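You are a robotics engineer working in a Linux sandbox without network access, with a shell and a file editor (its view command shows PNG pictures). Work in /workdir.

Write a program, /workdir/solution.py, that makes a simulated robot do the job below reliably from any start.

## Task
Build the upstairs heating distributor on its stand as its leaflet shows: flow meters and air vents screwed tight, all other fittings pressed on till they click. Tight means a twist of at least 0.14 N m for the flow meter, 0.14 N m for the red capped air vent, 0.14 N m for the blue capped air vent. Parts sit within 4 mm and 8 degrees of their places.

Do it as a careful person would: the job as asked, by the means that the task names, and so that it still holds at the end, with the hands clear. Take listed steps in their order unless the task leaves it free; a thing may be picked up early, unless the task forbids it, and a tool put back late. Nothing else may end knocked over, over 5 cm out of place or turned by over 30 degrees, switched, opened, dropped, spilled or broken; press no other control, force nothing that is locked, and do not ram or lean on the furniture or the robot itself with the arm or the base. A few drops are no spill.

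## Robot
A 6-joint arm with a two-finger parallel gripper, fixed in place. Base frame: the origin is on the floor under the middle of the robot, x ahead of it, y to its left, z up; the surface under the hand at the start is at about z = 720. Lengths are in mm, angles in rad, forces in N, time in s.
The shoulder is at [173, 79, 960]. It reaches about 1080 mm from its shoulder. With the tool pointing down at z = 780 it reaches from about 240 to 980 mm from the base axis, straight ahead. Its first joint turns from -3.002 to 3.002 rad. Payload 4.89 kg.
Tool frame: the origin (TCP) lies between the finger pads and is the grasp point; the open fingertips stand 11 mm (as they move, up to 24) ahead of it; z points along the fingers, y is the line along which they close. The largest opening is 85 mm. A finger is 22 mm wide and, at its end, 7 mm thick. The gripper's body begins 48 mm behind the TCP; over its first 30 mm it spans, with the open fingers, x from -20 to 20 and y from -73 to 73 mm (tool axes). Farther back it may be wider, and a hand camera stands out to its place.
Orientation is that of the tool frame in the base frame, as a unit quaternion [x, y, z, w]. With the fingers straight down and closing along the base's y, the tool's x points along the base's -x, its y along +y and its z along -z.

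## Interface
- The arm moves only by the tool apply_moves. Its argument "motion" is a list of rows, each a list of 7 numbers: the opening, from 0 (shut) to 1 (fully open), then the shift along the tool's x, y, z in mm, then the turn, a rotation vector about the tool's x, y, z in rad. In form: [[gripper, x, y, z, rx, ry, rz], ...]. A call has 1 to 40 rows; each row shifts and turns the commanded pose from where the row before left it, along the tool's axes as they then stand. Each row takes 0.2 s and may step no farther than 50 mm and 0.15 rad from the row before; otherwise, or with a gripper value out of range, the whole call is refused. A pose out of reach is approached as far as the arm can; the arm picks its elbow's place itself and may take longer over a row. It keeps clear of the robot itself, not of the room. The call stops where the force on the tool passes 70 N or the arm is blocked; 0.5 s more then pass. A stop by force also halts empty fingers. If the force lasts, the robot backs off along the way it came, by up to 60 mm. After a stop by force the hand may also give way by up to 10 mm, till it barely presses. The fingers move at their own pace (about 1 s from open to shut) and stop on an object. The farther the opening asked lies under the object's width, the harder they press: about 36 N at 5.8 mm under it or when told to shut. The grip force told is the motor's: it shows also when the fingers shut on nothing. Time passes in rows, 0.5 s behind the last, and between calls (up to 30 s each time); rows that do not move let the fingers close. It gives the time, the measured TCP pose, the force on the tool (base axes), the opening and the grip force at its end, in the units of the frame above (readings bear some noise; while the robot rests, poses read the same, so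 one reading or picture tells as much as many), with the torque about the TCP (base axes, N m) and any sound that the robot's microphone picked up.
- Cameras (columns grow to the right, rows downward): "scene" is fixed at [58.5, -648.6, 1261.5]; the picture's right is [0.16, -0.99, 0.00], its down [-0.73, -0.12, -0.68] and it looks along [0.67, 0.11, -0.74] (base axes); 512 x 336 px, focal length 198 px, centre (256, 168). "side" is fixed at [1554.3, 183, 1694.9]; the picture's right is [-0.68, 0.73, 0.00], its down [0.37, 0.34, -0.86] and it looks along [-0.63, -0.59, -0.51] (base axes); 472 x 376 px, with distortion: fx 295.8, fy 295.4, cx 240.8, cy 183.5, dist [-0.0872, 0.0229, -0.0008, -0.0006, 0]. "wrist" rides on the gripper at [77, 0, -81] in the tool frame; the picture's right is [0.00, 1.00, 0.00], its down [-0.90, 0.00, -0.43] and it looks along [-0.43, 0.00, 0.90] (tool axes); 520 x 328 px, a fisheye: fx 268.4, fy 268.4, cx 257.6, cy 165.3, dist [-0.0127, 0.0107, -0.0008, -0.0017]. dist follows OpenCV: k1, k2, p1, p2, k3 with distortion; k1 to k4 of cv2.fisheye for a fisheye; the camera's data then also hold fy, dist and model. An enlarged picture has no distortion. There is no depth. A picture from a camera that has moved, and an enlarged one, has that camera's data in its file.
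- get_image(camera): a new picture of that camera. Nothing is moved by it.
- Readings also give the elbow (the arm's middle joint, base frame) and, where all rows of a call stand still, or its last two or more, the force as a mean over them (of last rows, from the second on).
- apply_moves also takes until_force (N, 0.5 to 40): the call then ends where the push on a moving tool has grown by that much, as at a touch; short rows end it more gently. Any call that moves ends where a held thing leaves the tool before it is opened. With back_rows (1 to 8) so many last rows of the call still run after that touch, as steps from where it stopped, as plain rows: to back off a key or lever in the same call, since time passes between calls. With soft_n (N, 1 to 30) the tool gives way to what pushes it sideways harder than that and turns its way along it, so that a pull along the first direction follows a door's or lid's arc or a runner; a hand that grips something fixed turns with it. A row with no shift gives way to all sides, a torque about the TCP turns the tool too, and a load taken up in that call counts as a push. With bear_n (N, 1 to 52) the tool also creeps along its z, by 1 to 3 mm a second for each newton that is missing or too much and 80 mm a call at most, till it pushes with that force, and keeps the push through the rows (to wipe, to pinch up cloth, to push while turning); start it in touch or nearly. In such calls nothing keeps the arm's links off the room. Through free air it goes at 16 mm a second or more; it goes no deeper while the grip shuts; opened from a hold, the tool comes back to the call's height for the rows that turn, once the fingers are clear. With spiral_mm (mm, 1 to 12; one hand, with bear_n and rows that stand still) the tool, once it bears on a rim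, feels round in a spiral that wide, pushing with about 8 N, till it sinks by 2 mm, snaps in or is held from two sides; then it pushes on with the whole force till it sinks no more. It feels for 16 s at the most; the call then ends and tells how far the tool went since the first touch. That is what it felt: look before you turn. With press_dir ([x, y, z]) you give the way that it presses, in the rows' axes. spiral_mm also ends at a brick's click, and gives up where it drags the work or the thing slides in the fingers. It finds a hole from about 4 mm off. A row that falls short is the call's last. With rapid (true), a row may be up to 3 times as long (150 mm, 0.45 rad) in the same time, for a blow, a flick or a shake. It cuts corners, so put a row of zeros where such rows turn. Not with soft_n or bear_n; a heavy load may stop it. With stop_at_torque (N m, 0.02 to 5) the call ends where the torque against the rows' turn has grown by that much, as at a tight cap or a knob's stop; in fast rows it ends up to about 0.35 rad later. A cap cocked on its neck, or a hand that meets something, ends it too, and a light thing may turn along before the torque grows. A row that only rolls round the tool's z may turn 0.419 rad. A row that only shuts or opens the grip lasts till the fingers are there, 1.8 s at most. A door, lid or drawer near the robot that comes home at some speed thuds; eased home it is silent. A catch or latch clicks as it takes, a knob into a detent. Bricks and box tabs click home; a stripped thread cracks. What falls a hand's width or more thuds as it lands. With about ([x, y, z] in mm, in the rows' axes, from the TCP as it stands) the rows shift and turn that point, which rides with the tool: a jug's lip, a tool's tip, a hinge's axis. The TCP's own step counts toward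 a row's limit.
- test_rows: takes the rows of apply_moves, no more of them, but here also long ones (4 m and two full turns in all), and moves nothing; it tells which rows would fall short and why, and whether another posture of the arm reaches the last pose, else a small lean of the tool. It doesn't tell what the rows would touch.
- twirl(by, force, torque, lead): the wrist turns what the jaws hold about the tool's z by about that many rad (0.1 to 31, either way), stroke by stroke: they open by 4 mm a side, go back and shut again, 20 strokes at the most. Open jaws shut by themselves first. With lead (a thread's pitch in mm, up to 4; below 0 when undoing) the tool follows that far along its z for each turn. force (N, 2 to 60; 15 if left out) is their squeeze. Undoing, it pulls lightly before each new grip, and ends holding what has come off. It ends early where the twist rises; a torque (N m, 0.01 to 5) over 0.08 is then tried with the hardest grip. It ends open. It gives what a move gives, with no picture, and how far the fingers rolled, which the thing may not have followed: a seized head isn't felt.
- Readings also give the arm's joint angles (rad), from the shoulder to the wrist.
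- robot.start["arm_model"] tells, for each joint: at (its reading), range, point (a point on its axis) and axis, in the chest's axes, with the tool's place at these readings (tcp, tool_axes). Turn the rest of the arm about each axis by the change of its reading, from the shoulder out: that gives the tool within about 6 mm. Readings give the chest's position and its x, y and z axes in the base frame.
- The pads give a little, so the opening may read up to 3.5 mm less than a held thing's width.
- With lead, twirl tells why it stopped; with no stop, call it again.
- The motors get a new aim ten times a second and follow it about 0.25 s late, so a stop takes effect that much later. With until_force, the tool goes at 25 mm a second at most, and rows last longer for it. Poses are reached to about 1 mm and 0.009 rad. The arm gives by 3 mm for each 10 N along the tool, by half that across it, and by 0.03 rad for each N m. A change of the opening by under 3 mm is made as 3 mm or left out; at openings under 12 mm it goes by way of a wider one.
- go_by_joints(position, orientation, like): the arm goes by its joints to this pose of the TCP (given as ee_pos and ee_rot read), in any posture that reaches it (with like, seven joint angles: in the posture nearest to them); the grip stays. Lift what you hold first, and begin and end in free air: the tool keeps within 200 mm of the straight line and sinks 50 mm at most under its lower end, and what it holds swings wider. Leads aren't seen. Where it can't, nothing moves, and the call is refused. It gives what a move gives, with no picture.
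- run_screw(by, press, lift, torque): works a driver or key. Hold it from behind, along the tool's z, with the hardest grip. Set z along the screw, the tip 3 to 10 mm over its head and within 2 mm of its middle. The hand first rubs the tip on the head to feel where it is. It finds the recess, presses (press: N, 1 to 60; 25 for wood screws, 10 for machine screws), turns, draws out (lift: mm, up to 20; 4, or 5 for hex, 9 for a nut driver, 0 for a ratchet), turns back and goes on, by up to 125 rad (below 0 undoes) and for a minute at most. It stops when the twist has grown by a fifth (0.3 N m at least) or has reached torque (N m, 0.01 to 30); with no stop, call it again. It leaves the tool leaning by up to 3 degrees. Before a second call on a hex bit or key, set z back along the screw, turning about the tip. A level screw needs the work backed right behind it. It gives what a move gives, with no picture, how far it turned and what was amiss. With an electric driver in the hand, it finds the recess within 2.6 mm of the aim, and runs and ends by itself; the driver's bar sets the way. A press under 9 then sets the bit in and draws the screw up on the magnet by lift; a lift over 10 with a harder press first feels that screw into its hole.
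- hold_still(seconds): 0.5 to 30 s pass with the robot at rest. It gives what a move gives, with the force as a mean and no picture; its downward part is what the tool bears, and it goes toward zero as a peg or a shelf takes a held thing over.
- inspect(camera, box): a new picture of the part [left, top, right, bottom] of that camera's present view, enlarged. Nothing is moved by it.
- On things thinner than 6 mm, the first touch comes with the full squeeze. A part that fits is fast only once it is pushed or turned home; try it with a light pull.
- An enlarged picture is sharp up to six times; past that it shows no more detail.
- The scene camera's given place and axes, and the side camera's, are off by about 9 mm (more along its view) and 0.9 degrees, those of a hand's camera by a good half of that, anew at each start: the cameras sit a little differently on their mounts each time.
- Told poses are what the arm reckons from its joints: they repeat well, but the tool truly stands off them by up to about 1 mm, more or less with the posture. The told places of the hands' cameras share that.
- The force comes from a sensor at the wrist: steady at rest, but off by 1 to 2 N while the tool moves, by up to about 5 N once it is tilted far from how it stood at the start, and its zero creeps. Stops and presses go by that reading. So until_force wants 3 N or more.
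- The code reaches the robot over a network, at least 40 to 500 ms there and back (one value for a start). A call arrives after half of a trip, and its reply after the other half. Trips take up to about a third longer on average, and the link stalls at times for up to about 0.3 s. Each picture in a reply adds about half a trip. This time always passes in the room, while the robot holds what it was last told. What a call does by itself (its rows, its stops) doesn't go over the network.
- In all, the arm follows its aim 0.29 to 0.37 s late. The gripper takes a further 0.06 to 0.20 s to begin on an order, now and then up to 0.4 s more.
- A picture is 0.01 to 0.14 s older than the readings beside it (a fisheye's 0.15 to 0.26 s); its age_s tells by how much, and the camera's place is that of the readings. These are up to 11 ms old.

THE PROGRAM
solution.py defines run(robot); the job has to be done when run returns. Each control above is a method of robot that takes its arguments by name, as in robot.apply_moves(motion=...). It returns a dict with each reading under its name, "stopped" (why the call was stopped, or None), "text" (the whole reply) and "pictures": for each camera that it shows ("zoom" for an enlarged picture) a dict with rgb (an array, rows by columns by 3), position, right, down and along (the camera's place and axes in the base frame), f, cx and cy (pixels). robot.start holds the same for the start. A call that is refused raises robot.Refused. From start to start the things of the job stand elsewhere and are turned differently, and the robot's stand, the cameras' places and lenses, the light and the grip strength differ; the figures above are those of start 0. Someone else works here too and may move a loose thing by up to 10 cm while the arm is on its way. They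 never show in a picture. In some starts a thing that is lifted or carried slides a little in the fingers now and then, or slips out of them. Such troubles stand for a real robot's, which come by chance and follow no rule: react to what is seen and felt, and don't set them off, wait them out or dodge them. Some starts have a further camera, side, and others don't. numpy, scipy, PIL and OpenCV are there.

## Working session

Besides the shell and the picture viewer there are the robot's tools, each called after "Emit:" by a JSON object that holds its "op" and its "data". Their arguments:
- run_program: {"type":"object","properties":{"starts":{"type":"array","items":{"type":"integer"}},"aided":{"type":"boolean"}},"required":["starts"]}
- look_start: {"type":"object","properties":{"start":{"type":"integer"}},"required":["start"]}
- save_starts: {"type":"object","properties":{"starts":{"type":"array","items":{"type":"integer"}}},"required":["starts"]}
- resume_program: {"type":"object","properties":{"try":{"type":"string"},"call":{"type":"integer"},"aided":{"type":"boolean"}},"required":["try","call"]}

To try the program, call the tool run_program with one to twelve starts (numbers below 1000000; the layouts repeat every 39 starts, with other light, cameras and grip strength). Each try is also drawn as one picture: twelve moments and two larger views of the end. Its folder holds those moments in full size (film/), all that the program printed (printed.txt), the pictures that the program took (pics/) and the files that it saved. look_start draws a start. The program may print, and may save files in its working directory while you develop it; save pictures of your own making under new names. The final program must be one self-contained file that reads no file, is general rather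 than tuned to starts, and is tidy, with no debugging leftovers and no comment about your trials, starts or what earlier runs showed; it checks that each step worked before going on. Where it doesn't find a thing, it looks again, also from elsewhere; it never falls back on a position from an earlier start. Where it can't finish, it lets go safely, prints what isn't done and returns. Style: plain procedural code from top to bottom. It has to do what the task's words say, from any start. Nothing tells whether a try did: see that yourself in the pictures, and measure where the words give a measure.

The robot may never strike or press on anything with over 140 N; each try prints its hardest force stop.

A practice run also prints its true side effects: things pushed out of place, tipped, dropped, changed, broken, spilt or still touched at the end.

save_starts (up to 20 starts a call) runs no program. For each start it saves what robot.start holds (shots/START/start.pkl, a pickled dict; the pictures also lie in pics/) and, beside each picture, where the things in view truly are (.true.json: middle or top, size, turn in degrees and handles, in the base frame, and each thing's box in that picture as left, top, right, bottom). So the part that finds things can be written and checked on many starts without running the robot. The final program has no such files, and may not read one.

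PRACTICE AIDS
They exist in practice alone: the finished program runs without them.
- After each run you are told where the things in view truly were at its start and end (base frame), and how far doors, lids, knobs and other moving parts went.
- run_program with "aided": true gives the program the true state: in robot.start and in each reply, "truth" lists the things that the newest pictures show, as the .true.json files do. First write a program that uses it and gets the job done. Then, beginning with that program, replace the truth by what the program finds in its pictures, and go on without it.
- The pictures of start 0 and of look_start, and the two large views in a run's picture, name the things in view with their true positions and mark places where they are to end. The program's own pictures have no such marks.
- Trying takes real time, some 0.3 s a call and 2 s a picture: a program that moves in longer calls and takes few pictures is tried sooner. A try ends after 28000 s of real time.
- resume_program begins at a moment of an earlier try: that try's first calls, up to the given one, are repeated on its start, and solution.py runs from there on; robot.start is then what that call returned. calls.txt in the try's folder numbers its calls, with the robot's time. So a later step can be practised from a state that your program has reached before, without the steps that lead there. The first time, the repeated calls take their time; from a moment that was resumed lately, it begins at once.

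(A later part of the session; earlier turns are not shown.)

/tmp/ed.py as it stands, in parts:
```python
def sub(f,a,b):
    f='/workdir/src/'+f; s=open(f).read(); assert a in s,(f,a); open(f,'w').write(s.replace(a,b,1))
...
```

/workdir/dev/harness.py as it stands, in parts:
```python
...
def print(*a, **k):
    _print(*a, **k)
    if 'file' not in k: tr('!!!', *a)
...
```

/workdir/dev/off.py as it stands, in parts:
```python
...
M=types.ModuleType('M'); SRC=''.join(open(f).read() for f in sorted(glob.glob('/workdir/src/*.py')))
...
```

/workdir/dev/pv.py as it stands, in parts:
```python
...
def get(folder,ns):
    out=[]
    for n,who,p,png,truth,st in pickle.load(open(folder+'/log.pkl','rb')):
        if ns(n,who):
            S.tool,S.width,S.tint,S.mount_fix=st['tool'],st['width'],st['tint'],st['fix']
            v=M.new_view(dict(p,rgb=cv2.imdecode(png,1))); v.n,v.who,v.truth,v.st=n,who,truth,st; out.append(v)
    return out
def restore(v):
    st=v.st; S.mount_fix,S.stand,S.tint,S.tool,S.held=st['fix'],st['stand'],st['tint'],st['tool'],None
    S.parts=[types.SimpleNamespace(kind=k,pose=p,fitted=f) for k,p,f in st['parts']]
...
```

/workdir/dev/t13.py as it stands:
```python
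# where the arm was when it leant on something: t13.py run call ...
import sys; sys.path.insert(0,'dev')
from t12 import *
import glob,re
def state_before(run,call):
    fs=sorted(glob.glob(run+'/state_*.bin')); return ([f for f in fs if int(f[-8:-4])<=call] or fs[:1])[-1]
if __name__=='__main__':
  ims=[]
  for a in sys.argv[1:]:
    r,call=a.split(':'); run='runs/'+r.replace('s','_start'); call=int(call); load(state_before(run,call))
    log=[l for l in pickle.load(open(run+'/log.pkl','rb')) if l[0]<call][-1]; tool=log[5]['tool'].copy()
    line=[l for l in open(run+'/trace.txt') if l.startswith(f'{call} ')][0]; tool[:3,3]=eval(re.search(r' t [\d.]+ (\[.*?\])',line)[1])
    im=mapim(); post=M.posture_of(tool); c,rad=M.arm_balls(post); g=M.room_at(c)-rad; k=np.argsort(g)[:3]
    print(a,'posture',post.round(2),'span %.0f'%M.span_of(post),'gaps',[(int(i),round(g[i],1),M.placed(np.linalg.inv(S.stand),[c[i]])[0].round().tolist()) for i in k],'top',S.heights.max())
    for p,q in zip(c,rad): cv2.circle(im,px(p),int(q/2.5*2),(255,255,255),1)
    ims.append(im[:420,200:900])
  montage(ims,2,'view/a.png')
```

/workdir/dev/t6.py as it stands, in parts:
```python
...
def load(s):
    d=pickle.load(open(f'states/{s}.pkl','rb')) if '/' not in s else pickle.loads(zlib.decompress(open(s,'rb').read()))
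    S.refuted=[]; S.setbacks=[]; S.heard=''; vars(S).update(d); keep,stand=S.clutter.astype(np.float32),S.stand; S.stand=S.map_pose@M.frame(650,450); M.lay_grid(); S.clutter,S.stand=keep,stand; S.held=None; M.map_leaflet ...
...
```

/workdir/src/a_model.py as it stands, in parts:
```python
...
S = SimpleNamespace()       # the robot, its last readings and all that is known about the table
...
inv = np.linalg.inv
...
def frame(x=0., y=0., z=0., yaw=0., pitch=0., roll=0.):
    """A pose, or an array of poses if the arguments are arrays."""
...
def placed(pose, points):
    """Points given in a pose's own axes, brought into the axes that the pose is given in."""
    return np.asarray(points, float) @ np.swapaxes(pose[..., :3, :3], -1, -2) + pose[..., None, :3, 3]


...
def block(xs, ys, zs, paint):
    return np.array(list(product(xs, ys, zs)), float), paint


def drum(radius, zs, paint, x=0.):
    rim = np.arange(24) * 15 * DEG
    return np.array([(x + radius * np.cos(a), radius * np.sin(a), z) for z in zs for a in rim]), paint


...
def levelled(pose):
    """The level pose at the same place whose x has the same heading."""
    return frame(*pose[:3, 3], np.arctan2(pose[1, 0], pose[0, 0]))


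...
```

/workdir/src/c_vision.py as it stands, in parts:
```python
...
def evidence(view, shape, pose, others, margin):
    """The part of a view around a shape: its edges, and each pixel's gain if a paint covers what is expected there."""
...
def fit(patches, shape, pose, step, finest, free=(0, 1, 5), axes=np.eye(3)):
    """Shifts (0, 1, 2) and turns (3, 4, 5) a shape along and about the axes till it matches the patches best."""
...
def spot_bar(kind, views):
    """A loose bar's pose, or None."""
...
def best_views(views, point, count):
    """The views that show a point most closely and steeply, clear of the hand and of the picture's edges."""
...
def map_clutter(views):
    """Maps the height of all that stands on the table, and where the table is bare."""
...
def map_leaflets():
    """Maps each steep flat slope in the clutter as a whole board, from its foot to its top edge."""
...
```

```bash
cd /workdir && cat src/f_find.py src/g_work.py
```

```text
# ------------------------------------------------------------------------------------------------ finding things

ON_SEAT = .25       # the least match of a fitting that stands on its seat


def rise():
    """Lifts the hand high over the table."""
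    posture = posture_of(S.aim)
    posture[2] += max(0, TOP + 480 - S.aim[2, 3])
    posture[1] = min(posture[1], np.sqrt(800 ** 2 - posture[2] ** 2))
    sweep(tool_at(posture))


def find_stand():
    """Looks down for the stand, first where the hand is, then from over other parts of the table that it has seen."""
    facing, seen = np.arctan2(*(S.aim[:3, 3] - SHOULDER)[1::-1]), []
    for share, reach in ((.5, 600), (.25, 600), (.75, 600), (.5, 600), (.3, 800), (.7, 800), (.5, 800)):
        below, S.tint = frame(*SHOULDER[:2], TOP, facing), None
        view = view_from(*placed(below, [(560, 0, 600), (reach, 0, 0)]), facing + np.pi, 225)
        S.stand = spot_stand(view)
        if S.stand is not None:
            return
        plane = plane_under(view)
        x, y, _ = (plane[bare_table(view, plane)] - SHOULDER).T
        seen += list(np.arctan2(y, x)[abs(np.hypot(x, y) - 660) < 120])
        facing = np.quantile(seen or [facing], share)
    raise RuntimeError('the stand is nowhere to be seen')


def scan():
    """Two rows of overlapping views of the whole table, and some of the stand."""
    stations = [((x, -110, 500), (x, -110, 0), -90, 170) for x in range(-420, 481, 150)]
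    stations += [((x, 170, 520), (x, 170, 0), 90, 190) for x in range(480, -421, -150)]
    stations += [((x, y, 440), (-20, -70, 20), heading, 135)
                 for x, y, heading in ((-150, -70, 90), (0, 60, 45), (150, -70, 0), (0, -200, 45), (-60, -40, 180))]
    yaw = np.arctan2(S.stand[1, 0], S.stand[0, 0])
    rise()
    return [view_from(*placed(S.stand, [eye, target]), yaw + heading * DEG, half) for eye, target, heading, half in stations]


def spot_missing(views, wary=False):
    """Gives poses to the missing parts that the views show, and takes their outlines off the map of clutter."""
    missing = [part for part in S.parts if part.pose is None]
    for part in missing:
        if family(part.kind) == 'bar':
            part.pose = spot_bar(part.kind, views)
    strangers = spot_fittings(views, wary)
    for part in missing:
        if part.pose is not None:
            near = (gap_to(height_map(solids_of(SHAPES[part.kind], part.pose)) > 0) < 12) & (S.clutter < 75)
            if family(part.kind) == 'bar':
                offsets = abs(placed(inv(part.pose), S.grid)[..., :2] - (-35, 0))
                rests, near = ((offsets < size).all(-1) & (S.clutter < 75) for size in ((220, 45), (45, 40)))
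                S.clutter[rests] = S.clutter[rests].clip(0, 20)
            S.clutter[near] = 0
            S.bare |= near & S.table
    S.clutter = np.where(S.clutter < 70, cv2.morphologyEx(S.clutter, cv2.MORPH_OPEN, np.ones((5, 5), np.uint8)), S.clutter)
    return strangers


def survey():
    rise()
    find_stand()
    views = scan()
    if calibrate(views) > 1.5:
        raise RuntimeError('the views do not agree with each other')
    S.stand = fit([evidence(view, STAND, S.stand, [], 25) for view in views[-5:]], STAND, S.stand, 2, .1)[0]
    lay_grid()
    map_clutter(views)
    map_leaflets()
    S.refuted = 3 * spot_missing(views)
    S.surveyed = True


def search(part):
    """Looks for a missing part: round the place where it was last seen, from several sides, then all over the table."""
    if part.last_seen is not None:
        ground, views, part.last_seen = np.r_[part.last_seen[:2], TOP + 20], [], None
        for distance, slant, turn in ((380, 0, 0), (330, 25, 90), (300, 25, 90), (260, 38, 90)):
            views.append(look_at(ground, distance, 165, S.aim @ frame(yaw=turn * DEG), slant))
            if len(views) > 1:
                spot_missing(views, True)
            if part.pose is not None:
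                return
        for seat in SEATS[2:]:
            if seat[0] == part.kind and not is_filled(seat) and norm((seat_pose(seat)[:3, 3] - ground)[:2]) < 40:
                pose, match = match_on_seat(part, seat_pose(seat), views)
                if match > ON_SEAT:
                    part.pose = pose
                    return
    spot_missing(scan())


def refute(part):
    """Gives up what was believed about a part's pose. It will be looked for from there."""
    part.pose, part.last_seen = None, middle(part)
    S.refuted.append(part.last_seen)


def recheck(part, like):
    """Looks closely at a loose part and corrects its pose. Gives the view, or None if the part isn't there."""
    rough, part.last_seen, bar = part.pose, middle(part), family(part.kind) == 'bar'
    view = look_at(placed(rough, [(0, 0, 34)])[0], 240, 165, like) if bar else look_at(middle(part), 200, 120, like)
    if bar:
        pose, match = fit_bar(part.kind, rough, [view], (0, 1, 5))
        seen = match > .2
    elif part.last_seen[2] > TOP + 50:
        pose, match = match_on_seat(part, rough, [view])
        seen = match > ON_SEAT
    else:
        match = match_part(part.kind, placed(rough, [anchor_of(part.kind)])[0], [view], known_solids(part),
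                           np.arccos(rough[2, 2].clip(-1, 1)))
        pose, seen = match.pose, match.trust > 2.4 and norm(middle(match) - middle(part)) < 45
    if not seen:
        refute(part)
        S.setbacks.append(view.tool)
        return None
    part.pose = along_needle(part.kind, pose, [view])
    return view


def confirm(part, views):
    """Refines a part's pose with a last view from over it. Raises if that doesn't show it."""
    shape = SHAPES[part.kind]
    if family(part.kind) == 'bar':
        pose = fit_bar(part.kind, part.pose, views, (0, 1, 2, 4, 5))[0]
        match = fit_bar(part.kind, pose, views[-1:], ())[1]
    else:
        patches = [evidence(view, shape, part.pose, known_solids(part), 15) for view in views]
        pose = fit(patches, shape, part.pose, .7, .1)[0]
        match = quality(patches[-1:], shape, pose)[0]
    if match < -.15:
        raise RuntimeError(f'the {part.kind} is no longer where it was')
    part.pose = along_needle(part.kind, pose, views)


def measure_bar(bar, seat):
    """Measures the pose of a bar on the stand, and tells whether it lies right down in its cradles."""
    point = placed(seat, [(0, 0, 34)])[0]
    views = [look_at(point, 220, 150, S.stand @ frame(yaw=yaw) @ DOWN) for yaw in (np.pi / 2, -np.pi / 2)]
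    bar.pose, match = fit_bar(bar.kind, seat, views, (0, 1, 2, 4, 5))
    off = inv(seat) @ bar.pose
    if match < .2:
        bar.pose, bar.last_seen = None, point
    elif (abs(off[:3, 3]) < 4.5).all() and abs(off[2, 0]) < 2 * DEG:
        bar.pose = fit_bar(bar.kind, seat, views, (0, 1, 5))[0]
        return True
    return False


# ------------------------------------------------------------------------------------------------------ handling

THREAD_PITCH, THREAD_TURN, TIGHT = 2, 18.5, .2      # mm, rad from the first bite to the stop, N m
SHIFTS = (0, 1.5, -1.5, 3, -3)                      # where a thing is tried that doesn't go in at once
RIM = 9.5                                           # a fitting that stops higher over its seat is on the stud's rim


def take(move, view):
    """Comes down over a part, shuts the fingers on it and lifts it."""
    part, grasp = move.part, move.grasp
    S.opening = grasp.width + grasp.spare
    travel(backed_off(part.pose @ grasp.pose, STANDOFF))
    confirm(part, [view, picture(165 if family(part.kind) == 'bar' else 130)])
    goal = part.pose @ grasp.pose
    if norm(turn_between(S.aim, goal)) > .4:
        raise RuntimeError(f'the {part.kind} is not turned as it seemed')
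    sweep(backed_off(goal, STANDOFF - 10))
    if lower(goal, 7, 3) > 2.5:
        raise RuntimeError(f'a finger met something beside the {part.kind}')
    grip(grasp.width - 8)
    if not grasp.width - 4.5 < S.width < grasp.width + 2.5:
        grip(max(S.width + 8, grasp.width + grasp.spare))
        refute(part)
        raise RuntimeError(f'the fingers did not shut on the {part.kind} as they should')
    missed = (inv(S.tool) @ goal)[:3, 3]
    S.held, S.hold = part, frame(missed[0], 0, missed[2]) @ inv(grasp.held)
    back_off(STANDOFF)


def let_go(pose):
    """Opens the fingers, leaves the load at a pose and rises."""
    S.held.pose, S.held = pose, None
    grip(S.width + 10)
    back_off(STANDOFF)


def bring(goal):
    """Carries the load over a pose and tells where the tool has to go to put it there."""
    travel(backed_off(goal @ inv(S.hold), 45 if family(S.held.kind) == 'bar' else 30))
    S.heard = ''
    return goal @ inv(S.hold)


def set_down(pose):
    """Puts the load down on the table."""
    goal = bring(pose)
    if lower(goal, 4, 6, 5) > 7 and lower(goal, 8, 6, 5) > 7 and pose is not S.held.pose:
        raise RuntimeError(f'something lies where the {S.held.kind} was to go')
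    let_go(pose)


def hop_down(goal, force, beyond, hop=7):
    """Lifts the load a little, moves it over a goal close by and lowers it there. Tells how far above it ends."""
    if height_over(goal) < 25:
        sweep(backed_off(goal, height_over(goal) + hop))
    return lower(goal, force, 12, beyond)


def feel_along(goal, way, rim):
    """Lowers the load gently, and while it stops on a rim, again a little to either side. Ends at the deepest goal."""
    heights = []
    for shift in SHIFTS:
        heights.append(hop_down(frame(*shift * way) @ goal, 10, 8))
        if heights[-1] < rim:
            break
    deepest = frame(*SHIFTS[np.argmin(heights)] * way) @ goal
    if min(heights) < heights[-1]:
        hop_down(deepest, 10, 8)
    return deepest


def lay_in(bar):
    """Lowers a bar into its cradles, feeling along where a collar catches on one of them."""
    seat = next(seat_pose(seat) for seat in SEATS if seat[0] == bar.kind)
    feel_along(bring(seat), seat[:3, 0], 3.5)
    let_go(seat)
    bar.fitted = measure_bar(bar, seat)
    if not bar.fitted:
        raise RuntimeError(f'the {bar.kind} does not lie right in its cradles')


def rake(part, most):
    """Draws a fitting nearer with the bar in the hand, if a stroke costs no more. It then has to be found again."""
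    map_room(part)
    stroke = best_stroke(part, S.hold)
    if stroke.cost > most:
        return
    travel(backed_off(stroke.start, STANDOFF))
    if lower(stroke.start, 6, 6) < 3:
        expected = frame(*stroke.length * stroke.way) @ part.pose
        S.clutter = np.maximum(S.clutter, height_map(solids_of(SHAPES[part.kind], expected)))
        part.pose, part.last_seen = None, middle(part) + stroke.length * stroke.way
        follow(frame(*np.outer(stroke.way, np.arange(3, stroke.length + 16, 3))) @ stroke.start, until_force=6)
        sweep(frame(*-8 * stroke.way) @ S.aim)
    back_off(STANDOFF)


def clicked():
    return max(S.heard.rfind('snap'), S.heard.rfind('click')) > S.heard.rfind('pop')


def find_stud(goal):
    """Lowers the load onto its stud, feeling round if it stops on the rim. Gives the tool's goal as it was felt."""
    if lower(goal, 10, 15, 3) < RIM or clicked():
        return goal
    follow(np.array([S.aim] * 3), bear_n=10, spiral_mm=5, press_dir=(-UP @ S.aim[:3, :3]).tolist())
    if height_over(goal) > RIM + 1 and not clicked():
        raise RuntimeError(f'the {S.held.kind} did not find its stud')
    return backed_off(S.tool, -height_over(goal))


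def push_home(part, seat):
    """Pushes with the shut fingertips on the top of a fitting that sits on its seat."""
    top = placed(seat, [(0, 0, 16 if family(part.kind) == 'handle' else 2 * MIDDLE[part.kind][2])])[0]
    goal = frame(*top - S.aim[:3, 3]) @ S.aim @ frame(z=-finger_reach(0))
    grip(0)
    sweep(backed_off(goal, 20))
    lower(goal, 38, 8, 18)
    back_off(STANDOFF)


def press_on(part, seat):
    """Presses the load onto its seat till it clicks; with the fingertips if it slides in the grip first.

    A clip has no stud to guide it: it is felt over its cradle, and pressed at several places along the bar.
    """
    clip, goal = part.kind == 'clip', bring(seat)
    goal = feel_along(goal, seat[:3, 1], 7.5) if clip else find_stud(goal)
    for shift in SHIFTS if clip else [0]:
        if not clicked():
            hop_down(frame(*shift * seat[:3, 0]) @ goal, 26, 11, 7 if clip else 3)
    if height_over(goal) > 7 and not clicked():
        raise RuntimeError(f'the {part.kind} does not go down on its seat')
    let_go(seat)
    if not clicked():
        push_home(part, seat)
    part.fitted = clicked()
    if not part.fitted:
        raise RuntimeError(f'the {part.kind} did not click')


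def twirl(by):
    """Turns the fitting on its thread. Tells whether the twist has grown till it is tight."""
    note(S.robot.twirl(by=by, force=15, torque=TIGHT, lead=THREAD_PITCH * np.sign(by)))
    S.opening = S.width
    return 'torque asked for' in (S.reply['stopped'] or '')


def screw_on(part, seat):
    """Sets the load on its thread and turns it till it is tight. One that binds early is turned back off."""
    goal, wide = find_stud(bring(seat)), S.width + 10
    S.held, part.pose, rolled = None, seat, 0
    for by in (3, 31, 31):
        tight = twirl(by)
        rolled += S.reply['fingers rolled']
        if tight:
            break
        S.opening = max(S.width, wide)
        height = goal[2, 3] + max(THREAD_TURN - rolled, 0) * THREAD_PITCH / (2 * np.pi)
        move_freely(np.array([S.aim, backed_off(S.aim, height - S.aim[2, 3])]))
    part.fitted = tight and rolled > .6 * THREAD_TURN
    if tight and not part.fitted:
        twirl(-rolled - 2)
        grip(wide)
    back_off(STANDOFF)
    if not part.fitted:
        raise RuntimeError(f'the {part.kind} did not screw down')


def carry_out(move, view):
    kind = family(move.part.kind)
    take(move, view)
    if not move.final:
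        set_down(move.goal)
    elif kind == 'bar':
        lay_in(move.part)
    elif kind in SCREWED:
        screw_on(move.part, move.goal)
    else:
        press_on(move.part, move.goal)


def move_part(part, seat, move):
    """Looks at a part, plans its move anew from what is seen, and makes it. Tells whether there was a way."""
    view = recheck(part, part.pose @ move.grasp.pose if move else None)
    move = view and plan(part, seat)
    if move:
        carry_out(move, view)
    return bool(move) or not view


def recover():
    """Gets the hand empty and clear after a setback.

    A bar that it holds goes on the stand, and a fitting back where it was; if that keeps failing, straight down.
    """
    back_off(STANDOFF)
    if S.held and S.upsets > 2:
        lower(backed_off(S.aim, TOP - S.aim[2, 3]), 5, 30)
        let_go(S.tool @ S.hold)
    elif S.held and family(S.held.kind) == 'bar':
        lay_in(S.held)
    elif S.held:
        set_down(S.held.pose)
    S.upsets = 0


def mislaid():
    """The parts that have gone from where they were last seen and haven't been looked for yet."""
    return [part for part in S.parts if part.pose is None and part.last_seen is not None]


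def make_room(part, radius):
    """Moves the nearest loose fitting round a part away. Tells whether there was one that could be moved."""
    others = sorted(loose_parts(), key=lambda other: norm(middle(other) - middle(part)))[1:]
    for other in [other for other in others if norm(middle(other) - middle(part)) < radius]:
        move = plan(other)
        if move and move_part(other, None, move):
            return True
    return False


def advance(seat):
    """Does the next thing that it takes to fill a seat."""
    kind, pose = seat[0], seat_pose(seat)
    loose = [part for part in loose_parts() if part.kind == kind]
    if mislaid() or not loose:
        search((mislaid() + [part for part in S.parts if part.kind == kind and part.pose is None])[0])
        return
    options = [(part, plan(part, pose)) for part in loose]
    part, move = min(options, key=lambda option: option[1].cost if option[1] else np.inf)
    if not move_part(part, pose, move) and not make_room(part, 130):
        raise RuntimeError(f'the fingers find no way to the {kind}')


def draw_in():
    """Does the next thing that it takes to get all fittings near, by hand or with the return bar as a rake."""
    bar = S.parts[1]
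    if mislaid() or not bar.fitted:
        advance(SEATS[1])
        return
    far = sorted(filter(lies_far, loose_parts()), key=lambda part: distance_out(middle(part)))
    for part in far:
        move = plan_fetching(part)
        if move and move_part(part, None, move):
            return
    if not recheck(far[0], None) or plan_fetching(far[0]):
        return
    move = plan_raking(bar, far[0])
    if (move is None or move.cost > 12) and make_room(far[0], 170):
        return
    move = move or next(filter(None, (plan_raking(bar, part) for part in far[1:])), None)
    if move is None:
        raise RuntimeError(f'the {far[0].kind} is out of reach')
    bar.fitted = False
    view = recheck(bar, bar.pose @ move.grasp.pose)
    if view:
        take(move, view)
        for part in far:
            rake(part, max(move.cost + 2, 13))
        lay_in(bar)


def persist(action, done, attempts):
    """Repeats an action till it is done, recovering from each setback. Tells whether it got done."""
    for _ in range(attempts):
        try:
            if S.upsets:
                recover()
            if done():
                return True
            action()
        except (RuntimeError, S.robot.Refused) as setback:
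            print(f'Setback: {setback}.')
            S.upsets += 1
            S.setbacks.append(S.heading_for)
    return done()


def clear_site():
    """Moves the loose fittings away that the distributor would hem in."""
    for part in loose_parts():
        persist(lambda: move_part(part, None, plan(part)), lambda: part.pose is None or not hemmed_in(part), 3)


def fill_seat(seat):
    return persist(lambda: advance(seat), lambda: is_filled(seat), 16)


def assemble():
    """Goes through the leaflet's steps, and tells whether all got done. No step is begun before the last is whole."""
    for step in STEPS:
        clear_site()
        if not all([fill_seat(seat) for seat in step]):
            return False
        if step is STEPS[0]:
            persist(draw_in, lambda: S.parts[1].fitted and not mislaid() and not any(map(lies_far, loose_parts())), 32)
            if not fill_seat(SEATS[1]):
                return False
    return True


def run(robot):
    S.robot, S.held, S.opening, S.heard, S.upsets, S.setbacks = robot, None, 85, '', 0, []
    S.tint, S.mount_fix, S.refuted, S.surveyed = None, np.eye(4), [], False
    S.parts = [SimpleNamespace(kind=kind, pose=None, last_seen=None, fitted=False) for kind, _, _ in SEATS]
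    note(robot.start)
    S.heading_for = S.tool
    done = persist(survey, lambda: S.surveyed, 3) and assemble()
    persist(rise, lambda: S.aim[2, 3] > TOP + 400, 5)
    if not done:
        print('Not done. Still to be put on:', ', '.join(part.kind for part in S.parts if not part.fitted))
```

```bash
cd /workdir && cat dev/harness.py dev/build.py dev/ed.py dev/t26.py dev/t6.py dev/t7.py dev/reg.sh
```

```text
# ===== dev harness
import pickle, base64, zlib, os, sys, traceback
np.set_printoptions(precision=1, suppress=True, linewidth=200)
LOG = []; TRACE = open('trace.txt', 'w')
def tr(*a): print(*a, file=TRACE, flush=True)
PLAIN = ('hardest press of base, trunk or arm so far','stops so far','t','ee_pos','ee_rot','ft_force','torque','width','finger_force','joint angles','elbow','chest position','chest axes','mean force',"joints allow a turn about the tool's z of")
class Spy:
    def __init__(s, robot): s.r, s.start, s.Refused, s.n = robot, robot.start, robot.Refused, OPT.get('call', 0)
    def __getattr__(s, name):
        def call(**kw):
            r = getattr(s.r, name)(**kw); s.n += 1
            who = [f.name for f in traceback.extract_stack()[:-1] if f.name not in ('follow','move_freely','call','run','_run','assemble','fill_seat','carry_out','wrapped','persist','<lambda>','advance','move_part') and f.filename.endswith('solution.py')]
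            who = '/'.join(who[-3:])
            if 'truth' in r: S.truth = r['truth']
            if name == 'inspect':
                p = r['pictures']['zoom']
                state = dict(tool=S.tool, width=S.width, held=S.held and S.held.kind, hold=getattr(S, 'hold', None), fix=S.mount_fix, tint=S.tint, stand=getattr(S, 'stand', None), parts=[(q.kind, q.pose, q.fitted) for q in S.parts])
                LOG.append((s.n, who, {k: v for k, v in p.items() if k != 'rgb'}, cv2.imencode('.png', np.ascontiguousarray(p['rgb'], np.uint8))[1], r.get('truth'), state))
                tr(s.n, who, 'picture', truth_of(S.held.kind, S.tool @ S.hold, True) if S.held else '')
            elif 't' in r:
                extra = ['STOP' if 'changed by as much' in l else l[:260] for l in r['text'].split('\n') if l.split(':')[0] not in PLAIN and l]
                tr(s.n, who, len(kw.get('motion', [])), {k: v for k, v in kw.items() if k not in ('motion', 'press_dir')} or '', 't', r['t'], r['ee_pos'], 'F', r['ft_force'], 'T', r['torque'], 'w', r['width'], *extra)
            return r
        return call
NAMES = {'clip':'saddle clip','meter':'flow meter','red vent':'red capped air vent','blue vent':'blue capped air vent','actuator':'valve actuator','red dial':'red dial thermometer','blue dial':'blue dial thermometer'}
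def truth_of(kind, pose, tool=False):
    c = placed(pose, [MIDDLE[kind]])[0]
    tt = [x for x in getattr(S, 'truth', []) if x['name'] == NAMES.get(kind, kind) or ('handle' in kind and 'handle' in x['name'] and kind.split()[0] in x['name'])]
    if not tt: return f'{kind}: no truth'
    x = min(tt, key=lambda x: norm(c - x['centre'])); e = x['centre'] - c
    ax = pose[:3, 2] if abs(pose[2, 2]) < .7 else pose[:3, 0]
    return f"{kind}: truth-belief {e @ S.tool[:3, :3] if tool else e} yaw {x['yaw']} vs {np.degrees(np.arctan2(ax[1], ax[0])):.0f} tilt {x['tilt']} vs {np.degrees(np.arccos(pose[2, 2].clip(-1, 1))):.0f}"
def wrap(name, after=None, before=None):
    f = globals()[name]
    def wrapped(*a, **k):
        if before: before(*a)
        r = f(*a, **k)
        if after: after(r, *a)
        return r
    globals()[name] = wrapped
def state():
    d = {k: v for k, v in vars(S).items() if k not in ('robot', 'room', 'heights', 'grid', 'leaflets', 'reply', 'truth', 'filled', 'views')}
    d['clutter'] = S.clutter.round().astype(np.uint16)
    return zlib.compress(pickle.dumps(d))
def checkpoint(*a): open(f'state_{S.robot.n:04d}.bin', 'wb').write(state()); tr('=== checkpoint', S.robot.n, a[0][0] if a else '', 'cpu', round(time.process_time()), 'wall', round(time.time() - T0))
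wrap('fill_seat', before=checkpoint)
wrap('recheck', after=lambda r, part, *a: tr('   recheck', r is not None, truth_of(part.kind, part.pose) if part.pose is not None else None))
wrap('measure_bar', after=lambda r, bar, seat: bar.pose is not None and tr('   bar', r, (inv(S.stand) @ bar.pose)[:3, 3], truth_of(bar.kind, bar.pose)))
wrap('search', after=lambda r, part: tr('!!! search', part.kind, part.pose is not None and (placed(inv(S.stand), [middle(part)])[0], truth_of(part.kind, part.pose))))
wrap('draw_in', before=checkpoint)
wrap('rake', before=lambda p, most: tr('--- rake', p.kind, placed(inv(S.stand), [middle(p)])[0], round(distance_out(middle(p))), 'axis', (inv(S.stand) @ p.pose)[:3, 2]), after=lambda r, p, most: p.pose is None and tr('--- raked to', placed(inv(S.stand), [p.last_seen])[0], S.info))
wrap('best_stroke', after=lambda r, *a: setattr(S, 'info', (round(r.cost, 1), getattr(r, 'info', None))))
wrap('lower', after=lambda r, *a: tr('   above', round(r, 1)))
wrap('carry_out', before=lambda m, view: tr('--- move', m.part.kind, 'final' if m.final else 'to spot', 'cost', round(m.cost, 1), 'w', m.grasp.width, m.grasp.spare, 'swing', round(m.grasp.swing / DEG), 'from', placed(inv(S.stand), [middle(m.part)])[0], 'to', (inv(S.stand) @ m.goal)[:3, 3]))
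_print = print
def print(*a, **k):
    _print(*a, **k)
    if 'file' not in k: tr('!!!', *a)
_run = run; T0 = time.time()
def run(robot):
    spy = Spy(robot)
    try:
        if 'state' in OPT:
            d = pickle.loads(zlib.decompress(base64.b64decode(OPT['state']))); S.refuted, S.upsets = [], 0; vars(S).update(d); S.robot = spy
            keep, stand = S.clutter.astype(np.float32), S.stand; S.stand = S.map_pose @ frame(650, 450); lay_grid(); S.clutter, S.stand = keep, stand; map_leaflets()
            note(robot.start, S.aim)
            exec(OPT.get('code', 'assemble()'), globals())
        else:
            exec(OPT.get('pre', ''), globals())
            _run(spy)
    except (Exception, SystemExit):
        print(traceback.format_exc()[-900:])
    finally:
        pickle.dump(LOG, open('log.pkl', 'wb'))
        print('filled', sum(p.fitted for p in S.parts), 't', S.reply['t'], 'cpu', round(time.process_time()), 'wall', round(time.time() - T0))
# build.py [final] [state=FILE] [pre=CODE] [code=CODE]
import sys,glob,base64,re
src=''.join(open(f).read() for f in sorted(glob.glob('/workdir/src/*.py')))
if 'final' not in sys.argv:
    opt=dict(a.split('=',1) for a in sys.argv[1:])
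    if 'state' in opt:
        opt['call']=int(re.search(r'state_(\d+)',opt['state']).group(1)); opt['state']=base64.b64encode(open(opt['state'],'rb').read()).decode()
    src+='\nOPT = '+repr(opt)+'\n'+open('/workdir/dev/harness.py').read()
compile(src,'solution.py','exec'); open('/workdir/solution.py','w').write(src); print(len(src.splitlines()),'lines')
def sub(f,a,b):
    f='/workdir/src/'+f; s=open(f).read(); assert a in s,(f,a); open(f,'w').write(s.replace(a,b,1))
def swap(f,name,new):
    "replaces a top-level function"
    import re
    f='/workdir/src/'+f; s=open(f).read(); m=re.search(r'^def '+name+r'\(.*?(?=^\S|\Z)',s,re.S|re.M); m2=re.search(r'^def '+name+r'\([^\n]*\n(?:(?:[ ][^\n]*)?\n)*',s,re.M)
    assert m2,name; old=m2[0]; tail=old[len(old.rstrip('\n')):]; open(f,'w').write(s.replace(old,(new.strip('\n')+tail) if new else '',1))
import sys; sys.path.insert(0,'dev')
from t13 import *
from pv import get,restore
run='runs/031_start83'; load(state_before(run,80)); vs=get(run,lambda n,w:88<n<137); restore(vs[0])
for sel in (vs[:2],vs[:3],vs[:4],vs[4:]):
    t=time.time(); print([len(g) for g in M.bar_guesses('return bar',sel)]); pose=M.spot_bar('return bar',sel)
    if pose is None: print(None); continue
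    q=np.linalg.inv(S.stand)@pose; print(q[:3,3],Rot.from_matrix(q[:3,:3]).as_euler('ZYX',degrees=True),M.fit_bar('return bar',pose,vs[:4],())[1],time.time()-t)
    if sel[-1] is vs[3]: best=pose
print([x for x in vs[0].truth if 'return' in x['name']], M.placed(best,[(-34,0,17.5)]))
montage([overlay(v,M.solids_of(M.bar_as_seen('return bar',best),best)) for v in vs[:4]],2,'view/a.png',1.2)
# offline planning test on saved survey states: t6.py N...
import sys; sys.path.insert(0,'dev')
from off import *
import zlib
cv2.setNumThreads(1)
def load(s):
    d=pickle.load(open(f'states/{s}.pkl','rb')) if '/' not in s else pickle.loads(zlib.decompress(open(s,'rb').read()))
    S.refuted=[]; S.setbacks=[]; S.heard=''; vars(S).update(d); keep,stand=S.clutter.astype(np.float32),S.stand; S.stand=S.map_pose@M.frame(650,450); M.lay_grid(); S.clutter,S.stand=keep,stand; S.held=None; M.map_leaflets()
def sp(c): return M.placed(np.linalg.inv(S.stand),[c])[0,:2].round()
class Fake:
    t=0
    def apply_moves(s,motion,**kw):
        T=S.aim.copy()
        for r in motion:
            assert np.linalg.norm(r[1:4])<50 and np.linalg.norm(r[4:])<.15,r
            D=np.eye(4); D[:3,3]=r[1:4]; D[:3,:3]=Rot.from_rotvec(r[4:]).as_matrix(); T=T@D
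        s.t+=.2*len(motion)+.7
        return dict(ee_pos=T[:3,3],ee_rot=Rot.from_matrix(T[:3,:3]).as_quat(),width=S.opening+(8 if S.held else 0),stopped=None,text='')
def do(m):
    p,g=m.part,m.grasp; txt=f" {p.kind[:5]}{'>' if not m.final else '='}{m.cost:.0f}"+('' if m.final or m.goal[2,2]>.9 else 'L')
    try:
        M.look_at(M.middle(p),300 if 'bar' in p.kind else 200,100,p.pose@g.pose); S.opening=g.width+g.spare
        M.travel(M.backed_off(p.pose@g.pose,M.STANDOFF)); S.held,S.hold=p,np.linalg.inv(g.held); S.width=g.width; S.opening=g.width-8
        M.travel(M.backed_off(m.goal@g.held,45 if 'bar' in p.kind else 30))
    except RuntimeError as e: txt+=' !!'+str(e)
    if m.final and M.family(p.kind) in M.SCREWED:
        M.map_room(p); c=M.clearance(m.goal@g.pose@M.frame(yaw=M.ALL_ROUND),g.width+14); c=c[c>-90].min()
        if c<-1.5: txt+=f'(twirl {c:.0f})'
    if 'bar' in p.kind:
        q=M.placed(np.linalg.inv(p.pose),S.grid); S.clutter[(abs(q[...,1])<32)&(q[...,0]>-260)&(q[...,0]<195)&(abs(abs(q[...,0])-102)>14)&(S.clutter<70)]=0
    S.held=None; p.pose=m.goal; p.fitted=m.final; S.aim=S.tool=M.backed_off(m.goal@g.held,M.STANDOFF)
    return txt
def dry():
    S.robot=Fake(); S.opening=85; M.picture=lambda half: None; M.bare_table=lambda v,g: np.zeros(g.shape[:2],bool); out=''; n=0; t=time.time()
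    for step in M.STEPS:
        for p in M.loose_parts():
            if M.hemmed_in(p):
                m=M.plan(p); out+=' RESCUE'+(do(m) if m else f' {p.kind} {sp(M.middle(p))} NO PLAN'); n+=1
        for seat in step:
            kind=seat[0]; txt=''; worst=0
            for k in range(5):
                loose=[p for p in M.loose_parts() if p.kind==kind]; moves=[M.plan(p,M.seat_pose(seat)) for p in loose]
                if not any(moves):
                    p=[p for p in S.parts if p.kind==kind and not p.fitted][0]; worst=99
                    txt+=f' {kind} NO PLAN '+str(None if p.pose is None else (sp(M.middle(p)),np.linalg.norm((M.middle(p)-M.SHOULDER)[:2]).round())); p.pose=M.seat_pose(seat); p.fitted=True; break
                m=min(filter(None,moves),key=lambda m:m.cost); txt+=do(m); n+=1; worst=max(worst,m.cost-(0 if m.final else 10 if m.goal[2,2]>.9 else 28))
                if m.final: break
            if worst>18 or k>2 or '!' in txt or '(' in txt or '-v' in sys.argv: out+=' |'+txt
    print(n,'moves; travel %.0f cpu %.0f'%(S.robot.t,time.time()-t),out,flush=True)
if __name__=='__main__':
    for s in sys.argv[1:]:
        if s[0]!='-': load(s); print(s,end=': '); dry()
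# survey vision on logged runs: t7.py folder...   (saves the state for planning tests)
import sys; sys.path.insert(0,'dev')
from off import *
import os
cv2.setNumThreads(1)
def kind_of(name):
    if 'handle' in name: return name.split()[0]+' handle'
    return NAMES[name]
def survey(folder):
    V=views_of(folder); S.tint=None; S.mount_fix=np.eye(4); S.held=None; S.refuted=[]; S.stand=None; T={}; Q=[]; E=[]
    for v in V:
        v.paints=M.paints_of(v.rgb,v.lens[0,0]/(v.told[2,3]-720))
        if 'find_stand' in v.who and S.stand is None: S.stand=M.spot_stand(v); first=v is V[0]
        if 'scan' in v.who or 'find_stand' in v.who:
            for x in v.truth or []: T[x['name'],tuple(x['centre'])]=x
    T=list(T.values()); V=[v for v in V if 'scan' in v.who][:19]; res=M.calibrate(V)
    S.stand=M.fit([M.evidence(v,M.STAND,S.stand,[],25) for v in V[-5:]],M.STAND,S.stand,2,.1)[0]
    S.parts=[types.SimpleNamespace(kind=k,pose=None,last_seen=None,fitted=False) for st in M.STEPS for k,_,_ in st]
    M.lay_grid(); M.map_clutter(V); D=[]; mp=M.match_part; M.match_part=lambda *a:(D.append(mp(*a)),D[-1])[1]; t=time.time(); rest=M.spot_missing(V); M.match_part=mp; S.refuted=3*rest; D=[m for m in D if any(p.pose is m.pose for p in S.parts) or any((M.middle(m)==c).all() for c in rest)]
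    fb=[x for x in T if x['name']=='flow bar'][0]; e=np.linalg.inv(M.frame(*fb['centre'][:2],720,np.radians(fb['yaw']))@M.frame(34,150))@S.stand
    sp=lambda c:M.placed(np.linalg.inv(S.stand),[c])[0,:2].round()
    print(folder,first,'calib %.2f'%res,'stand',e[:2,3],'%.2f'%np.degrees(e[1,0]),'base',sp(M.SHOULDER),'t %.0f'%(time.time()-t),len(T))
    for p in S.parts:
        if p.pose is None: print('   MISSING',p.kind); continue
        c=M.middle(p); m=[m for m in D if m.pose is p.pose]; tt=[x for x in T if x['name'] in NAMES and kind_of(x['name'])==p.kind or 'handle' in x['name'] and kind_of(x['name'])==p.kind]
        if not tt: Q.append((p.kind[0]+p.kind.split()[1][0],sp(c).tolist(),round(p.pose[2,2]),round(sum(m[0].quality),2))); continue
        x=min(tt,key=lambda x:np.linalg.norm(c[:2]-x['centre'][:2])); ax=p.pose[:3,2] if x['tilt']>45 else p.pose[:3,0]
        dy=(np.degrees(np.arctan2(ax[1],ax[0]))-x['yaw']+180)%360-180; dy=(dy+90)%180-90 if p.kind=='clip' else 0 if 'dial' in p.kind else dy
        tilt=np.degrees(np.arccos(p.pose[2,2].clip(-1,1)))
        E.append((np.linalg.norm((c-x['centre'])[:2]),abs(dy)))
        if np.linalg.norm(c-x['centre'])>(7 if 'bar' in p.kind else 4.5) or min(abs(dy),abs(abs(dy)-90) if x['tilt']>45 else 99)>9 or abs(tilt-x['tilt'])>10 or (m and sum(m[0].quality)<1.2):
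            print(f"   {p.kind:12s} at {sp(c)} err {(c-x['centre']).round(1)} yaw {dy:.0f} tilt {tilt:.0f}/{x['tilt']}",(round(m[0].score),np.array(m[0].quality)) if m else '')
    for m in D:
        if not any(p.pose is m.pose for p in S.parts) and m.trust>2.3: print('   unused',m.kind,sp(M.middle(m)),round(m.trust,2))
    pickle.dump([(m.kind,sp(M.middle(m)),m.score,m.quality,any(p.pose is m.pose for p in S.parts),m.pose[2,2]) for m in D],open('states/D'+folder.split('start')[-1]+'.pkl','wb'))
    print('   err',np.median(E,0),'min trust',min((round(m.trust,2),m.kind) for m in D if any(p.pose is m.pose for p in S.parts)),'odd',[q for q in Q if q[2]!=('d'==q[0][1])])
    S.aim=S.tool=V[-1].tool; S.truth=T
    os.makedirs('states',exist_ok=True); pickle.dump({k:v for k,v in vars(S).items() if k not in('room','heights','grid')},open('states/'+folder.split('start')[-1]+'.pkl','wb'))
if __name__=='__main__':
    for f in sys.argv[1:]: survey(f)
cd /workdir; (python dev/t7.py runs/022_start{35,37,17,20,21} runs/014_start{1,10,11} runs/017_start{4,6} > /tmp/o1.txt &  python dev/t7.py runs/019_start{0,2,3,8,9,13} runs/014_start5 runs/022_start{29,23,30} > /tmp/o2.txt; wait) 2>&1 | tail -3; cat /tmp/o1.txt /tmp/o2.txt | sed 's/np.float64//g; s/True calib.*//; s/runs.//; s/odd \[\]//; s/err \[[^]]*\] min trust//' | cut -c1-150 | tr '\n' ' ' | sed 's/ 0\([12]\)/\n0\1/g; s/  */ /g'
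```

```bash
cd /workdir && python - <<'E'
import sys; sys.path.insert(0,'dev')
from ed import *
sub('../dev/t7.py','M.map_clutter(V); D=[]','M.map_clutter(V); M.map_leaflets(); D=[]')
E
python dev/t26.py; python dev/tv.py runs/031_start83 60 140 | cut -c1-220 | head -60
```

```text
[24]
[  -0.74 -111.61   12.1 ] [ -0.39   0.01 -61.33] 0.6244737725307484 2.117393970489502
[32]
[   0.56 -107.08   13.83] [  0.23  -0.41 -52.36] 0.6773556231003038 1.9230537414550781
[40]
[   0.64 -107.16   13.  ] [  0.23  -0.52 -52.82] 0.6801547208684972 3.024463415145874
[184]
[   0.   -108.36   10.31] [  0.57  -0.31 -56.07] 0.6467785582107964 4.655738592147827
[{'name': 'return bar', 'centre': [709.0, -332.0, 743.0], 'size': [417.0, 41.0, 58.0], 'yaw': 45.0, 'tilt': 67, 'foot_top_z': [712.0, 773.0]}] [[ 705.41 -330.51  743.27]]

  61 !!! search clip (array([-196.8, 107.5, 11.5]), 'clip: [2. 0.4 -0.5] yaw -46.0 vs -46 tilt 0 vs 0')
  63 flow bar final c1.1 w 32 16 sw0 from [-32.3 -150.9] to [-0. 45.] ^0.1 w32.0 ^-1.9
  bar True[-1.2 44.8 62.] flow bar: [1.3 0.9 -3.5]
= 77 return bar
  79 return bar final c0.0 w 32 16 sw0 from [-33. -213.8] to [0. -45.] ^-0.3 w32.0 [86 lay_in/bring/travel LEFT]
  86 !!! Setback: the return bar left the fingers.
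  136 !!! search return bar False
```

View /workdir/view/a.png

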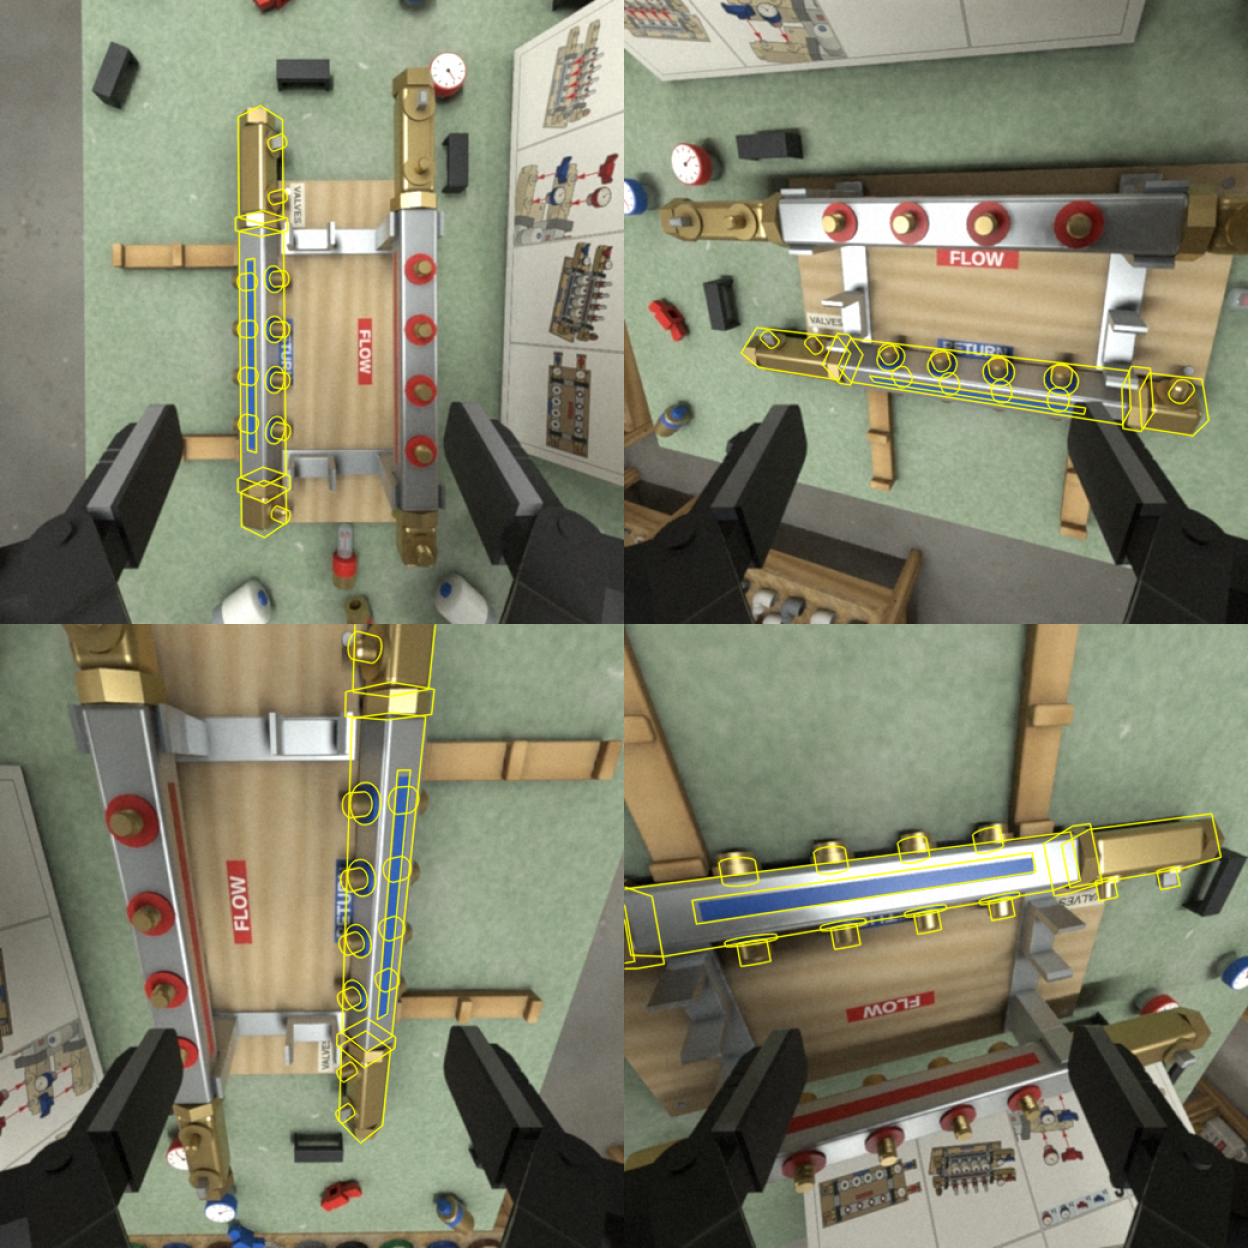

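```bash
cd /workdir && cat > dev/t27.py <<'E'
import sys; sys.path.insert(0,'dev')
from t13 import *
from pv import get,restore
from itertools import product
run='runs/031_start83'; load(state_before(run,80)); vs=get(run,lambda n,w:88<n<137); restore(vs[0])
pose=M.spot_bar('return bar',vs[:4])
def rod(xs,r,n,paint,ph=0,zc=16):
    a=(np.arange(n)+ph)*2*np.pi/n
    return np.array([(x,r*np.cos(t),zc+r*np.sin(t)) for x in xs for t in a]),paint
def shape(pose,sx=95,sw=6,out=-11,outr=9,ends='box',hexph=None,tube=16):
    side=np.sign(pose[2,1]); paint=M.BLUE
    s=[M.drum(13,(32,34),paint,x) for x in M.PORTS]+[M.drum(7.5,(34,46),M.BRASS,x) for x in M.PORTS]
    s+=[M.block((-125,125),(-tube,tube),(16-tube,16+tube),M.ANY)]
    if ends=='box': s+=[M.block((139,174),(-16,16),(0,32),M.BRASS),M.block((-242,-139),(-16,16),(0,32),M.BRASS)]
    elif ends=='oct': s+=[rod((139,174),17.3,8,M.BRASS,.5),rod((-242,-139),17.3,8,M.BRASS,.5)]
    elif ends=='round': s+=[rod((139,174),16,16,M.BRASS,.5),rod((-242,-139),16,16,M.BRASS,.5)]
    if hexph is None: s+=[M.block((126*k,139*k),(-18,18),(-3,36),M.BRASS) for k in(-1,1)]
    else: s+=[rod((126*k,139*k),20.5,6,M.BRASS,hexph) for k in(-1,1)]
    s+=[M.drum(6,(32,46),M.BRASS,x) for x in (M.VENT_X,M.DIAL_X,M.HANDLE_X)]
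    s+=[M.drum(outr,(out,0),M.BRASS,x) for x in M.PORTS]+[M.block((-sx,sx),(16*side,16.3*side),(16-sw,16+sw),paint)]
    return s
sets=[vs[:2],vs[:4],M.best_views(vs[4:],M.placed(pose,[(0,0,30)])[0],4)]
P=[[M.evidence(v,shape(pose),pose,[],25) for v in s] for s in sets]
def test(**k):
    out=[]
    for p in P:
        best=None
        for r in (0,-14):
            g=pose@M.frame(0,-16,16)@M.frame(roll=np.radians(r))@M.frame(0,16,-16)
            f=M.fit(p,shape(g,**k),g,2,.1,range(6),M.levelled(g)[:3,:3])
            if best is None or f[1]>best[1]: best=f
        q=np.linalg.inv(S.stand)@best[0]; c=M.placed(best[0],[(-33.5,0,17)])[0]-[709,-332,743]
        out.append('%5.0f roll %.0f c %s'%(best[1],Rot.from_matrix(q[:3,:3]).as_euler('ZYX',degrees=True)[2],(c@M.levelled(best[0])[:3,:3]).round(1)))
    print(k,' | '.join(out),flush=True)
test()
test(sx=92.5,sw=5.5)
test(sx=92.5,sw=5.5,out=-12)
for e in('oct','round'): test(sx=92.5,sw=5.5,out=-12,ends=e)
for h in(0,.5): test(sx=92.5,sw=5.5,out=-12,ends='oct',hexph=h)
test(sx=92.5,sw=5,out=-12,ends='oct',hexph=0,tube=15)
E
python dev/t27.py
```

```text
{} 27282 roll -54 c [-0.9  3.2 -0. ] | 53388 roll -53 c [-1.   3.2 -0. ] | 57702 roll -54 c [-1.9  3.2 -1.9]
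{'sx': 92.5, 'sw': 5.5} 27370 roll -54 c [-1.   3.2  0.2] | 54181 roll -64 c [-1.3  1.  -0.2] | 58186 roll -54 c [-1.5  3.2 -2.1]
{'sx': 92.5, 'sw': 5.5, 'out': -12} 27391 roll -55 c [-1.   3.2  0.2] | 54416 roll -63 c [-1.2  1.2 -0.2] | 58310 roll -55 c [-2.   3.2 -1.7]
{'sx': 92.5, 'sw': 5.5, 'out': -12, 'ends': 'oct'} 27412 roll -63 c [-1.5  0.9  0.8] | 54949 roll -63 c [-1.5  0.9  0.8] | 58514 roll -65 c [-1.5  0.9 -0.7]
{'sx': 92.5, 'sw': 5.5, 'out': -12, 'ends': 'round'} 27107 roll -64 c [-2.   0.7 -0.2] | 54449 roll -64 c [-1.5  0.9  1.2] | 57546 roll -64 c [-1.8  0.9 -1.1]
{'sx': 92.5, 'sw': 5.5, 'out': -12, 'ends': 'oct', 'hexph': 0} 28863 roll -63 c [-1.5  0.7  0.8] | 56806 roll -63 c [-1.5  1.   0.7] | 61040 roll -65 c [-1.3  1.1 -0.3]
{'sx': 92.5, 'sw': 5.5, 'out': -12, 'ends': 'oct', 'hexph': 0.5} 27729 roll -63 c [-1.5  0.7  0.3] | 55287 roll -62 c [-1.3  1.1  0.7] | 58996 roll -64 c [-2.   0.9 -1.2]
{'sx': 92.5, 'sw': 5, 'out': -12, 'ends': 'oct', 'hexph': 0, 'tube': 15} 29048 roll -63 c [-1.5  1.2  1. ] | 58032 roll -62 c [-1.5  1.1  1. ] | 61766 roll -63 c [-1.5  1.2  0.1]
```

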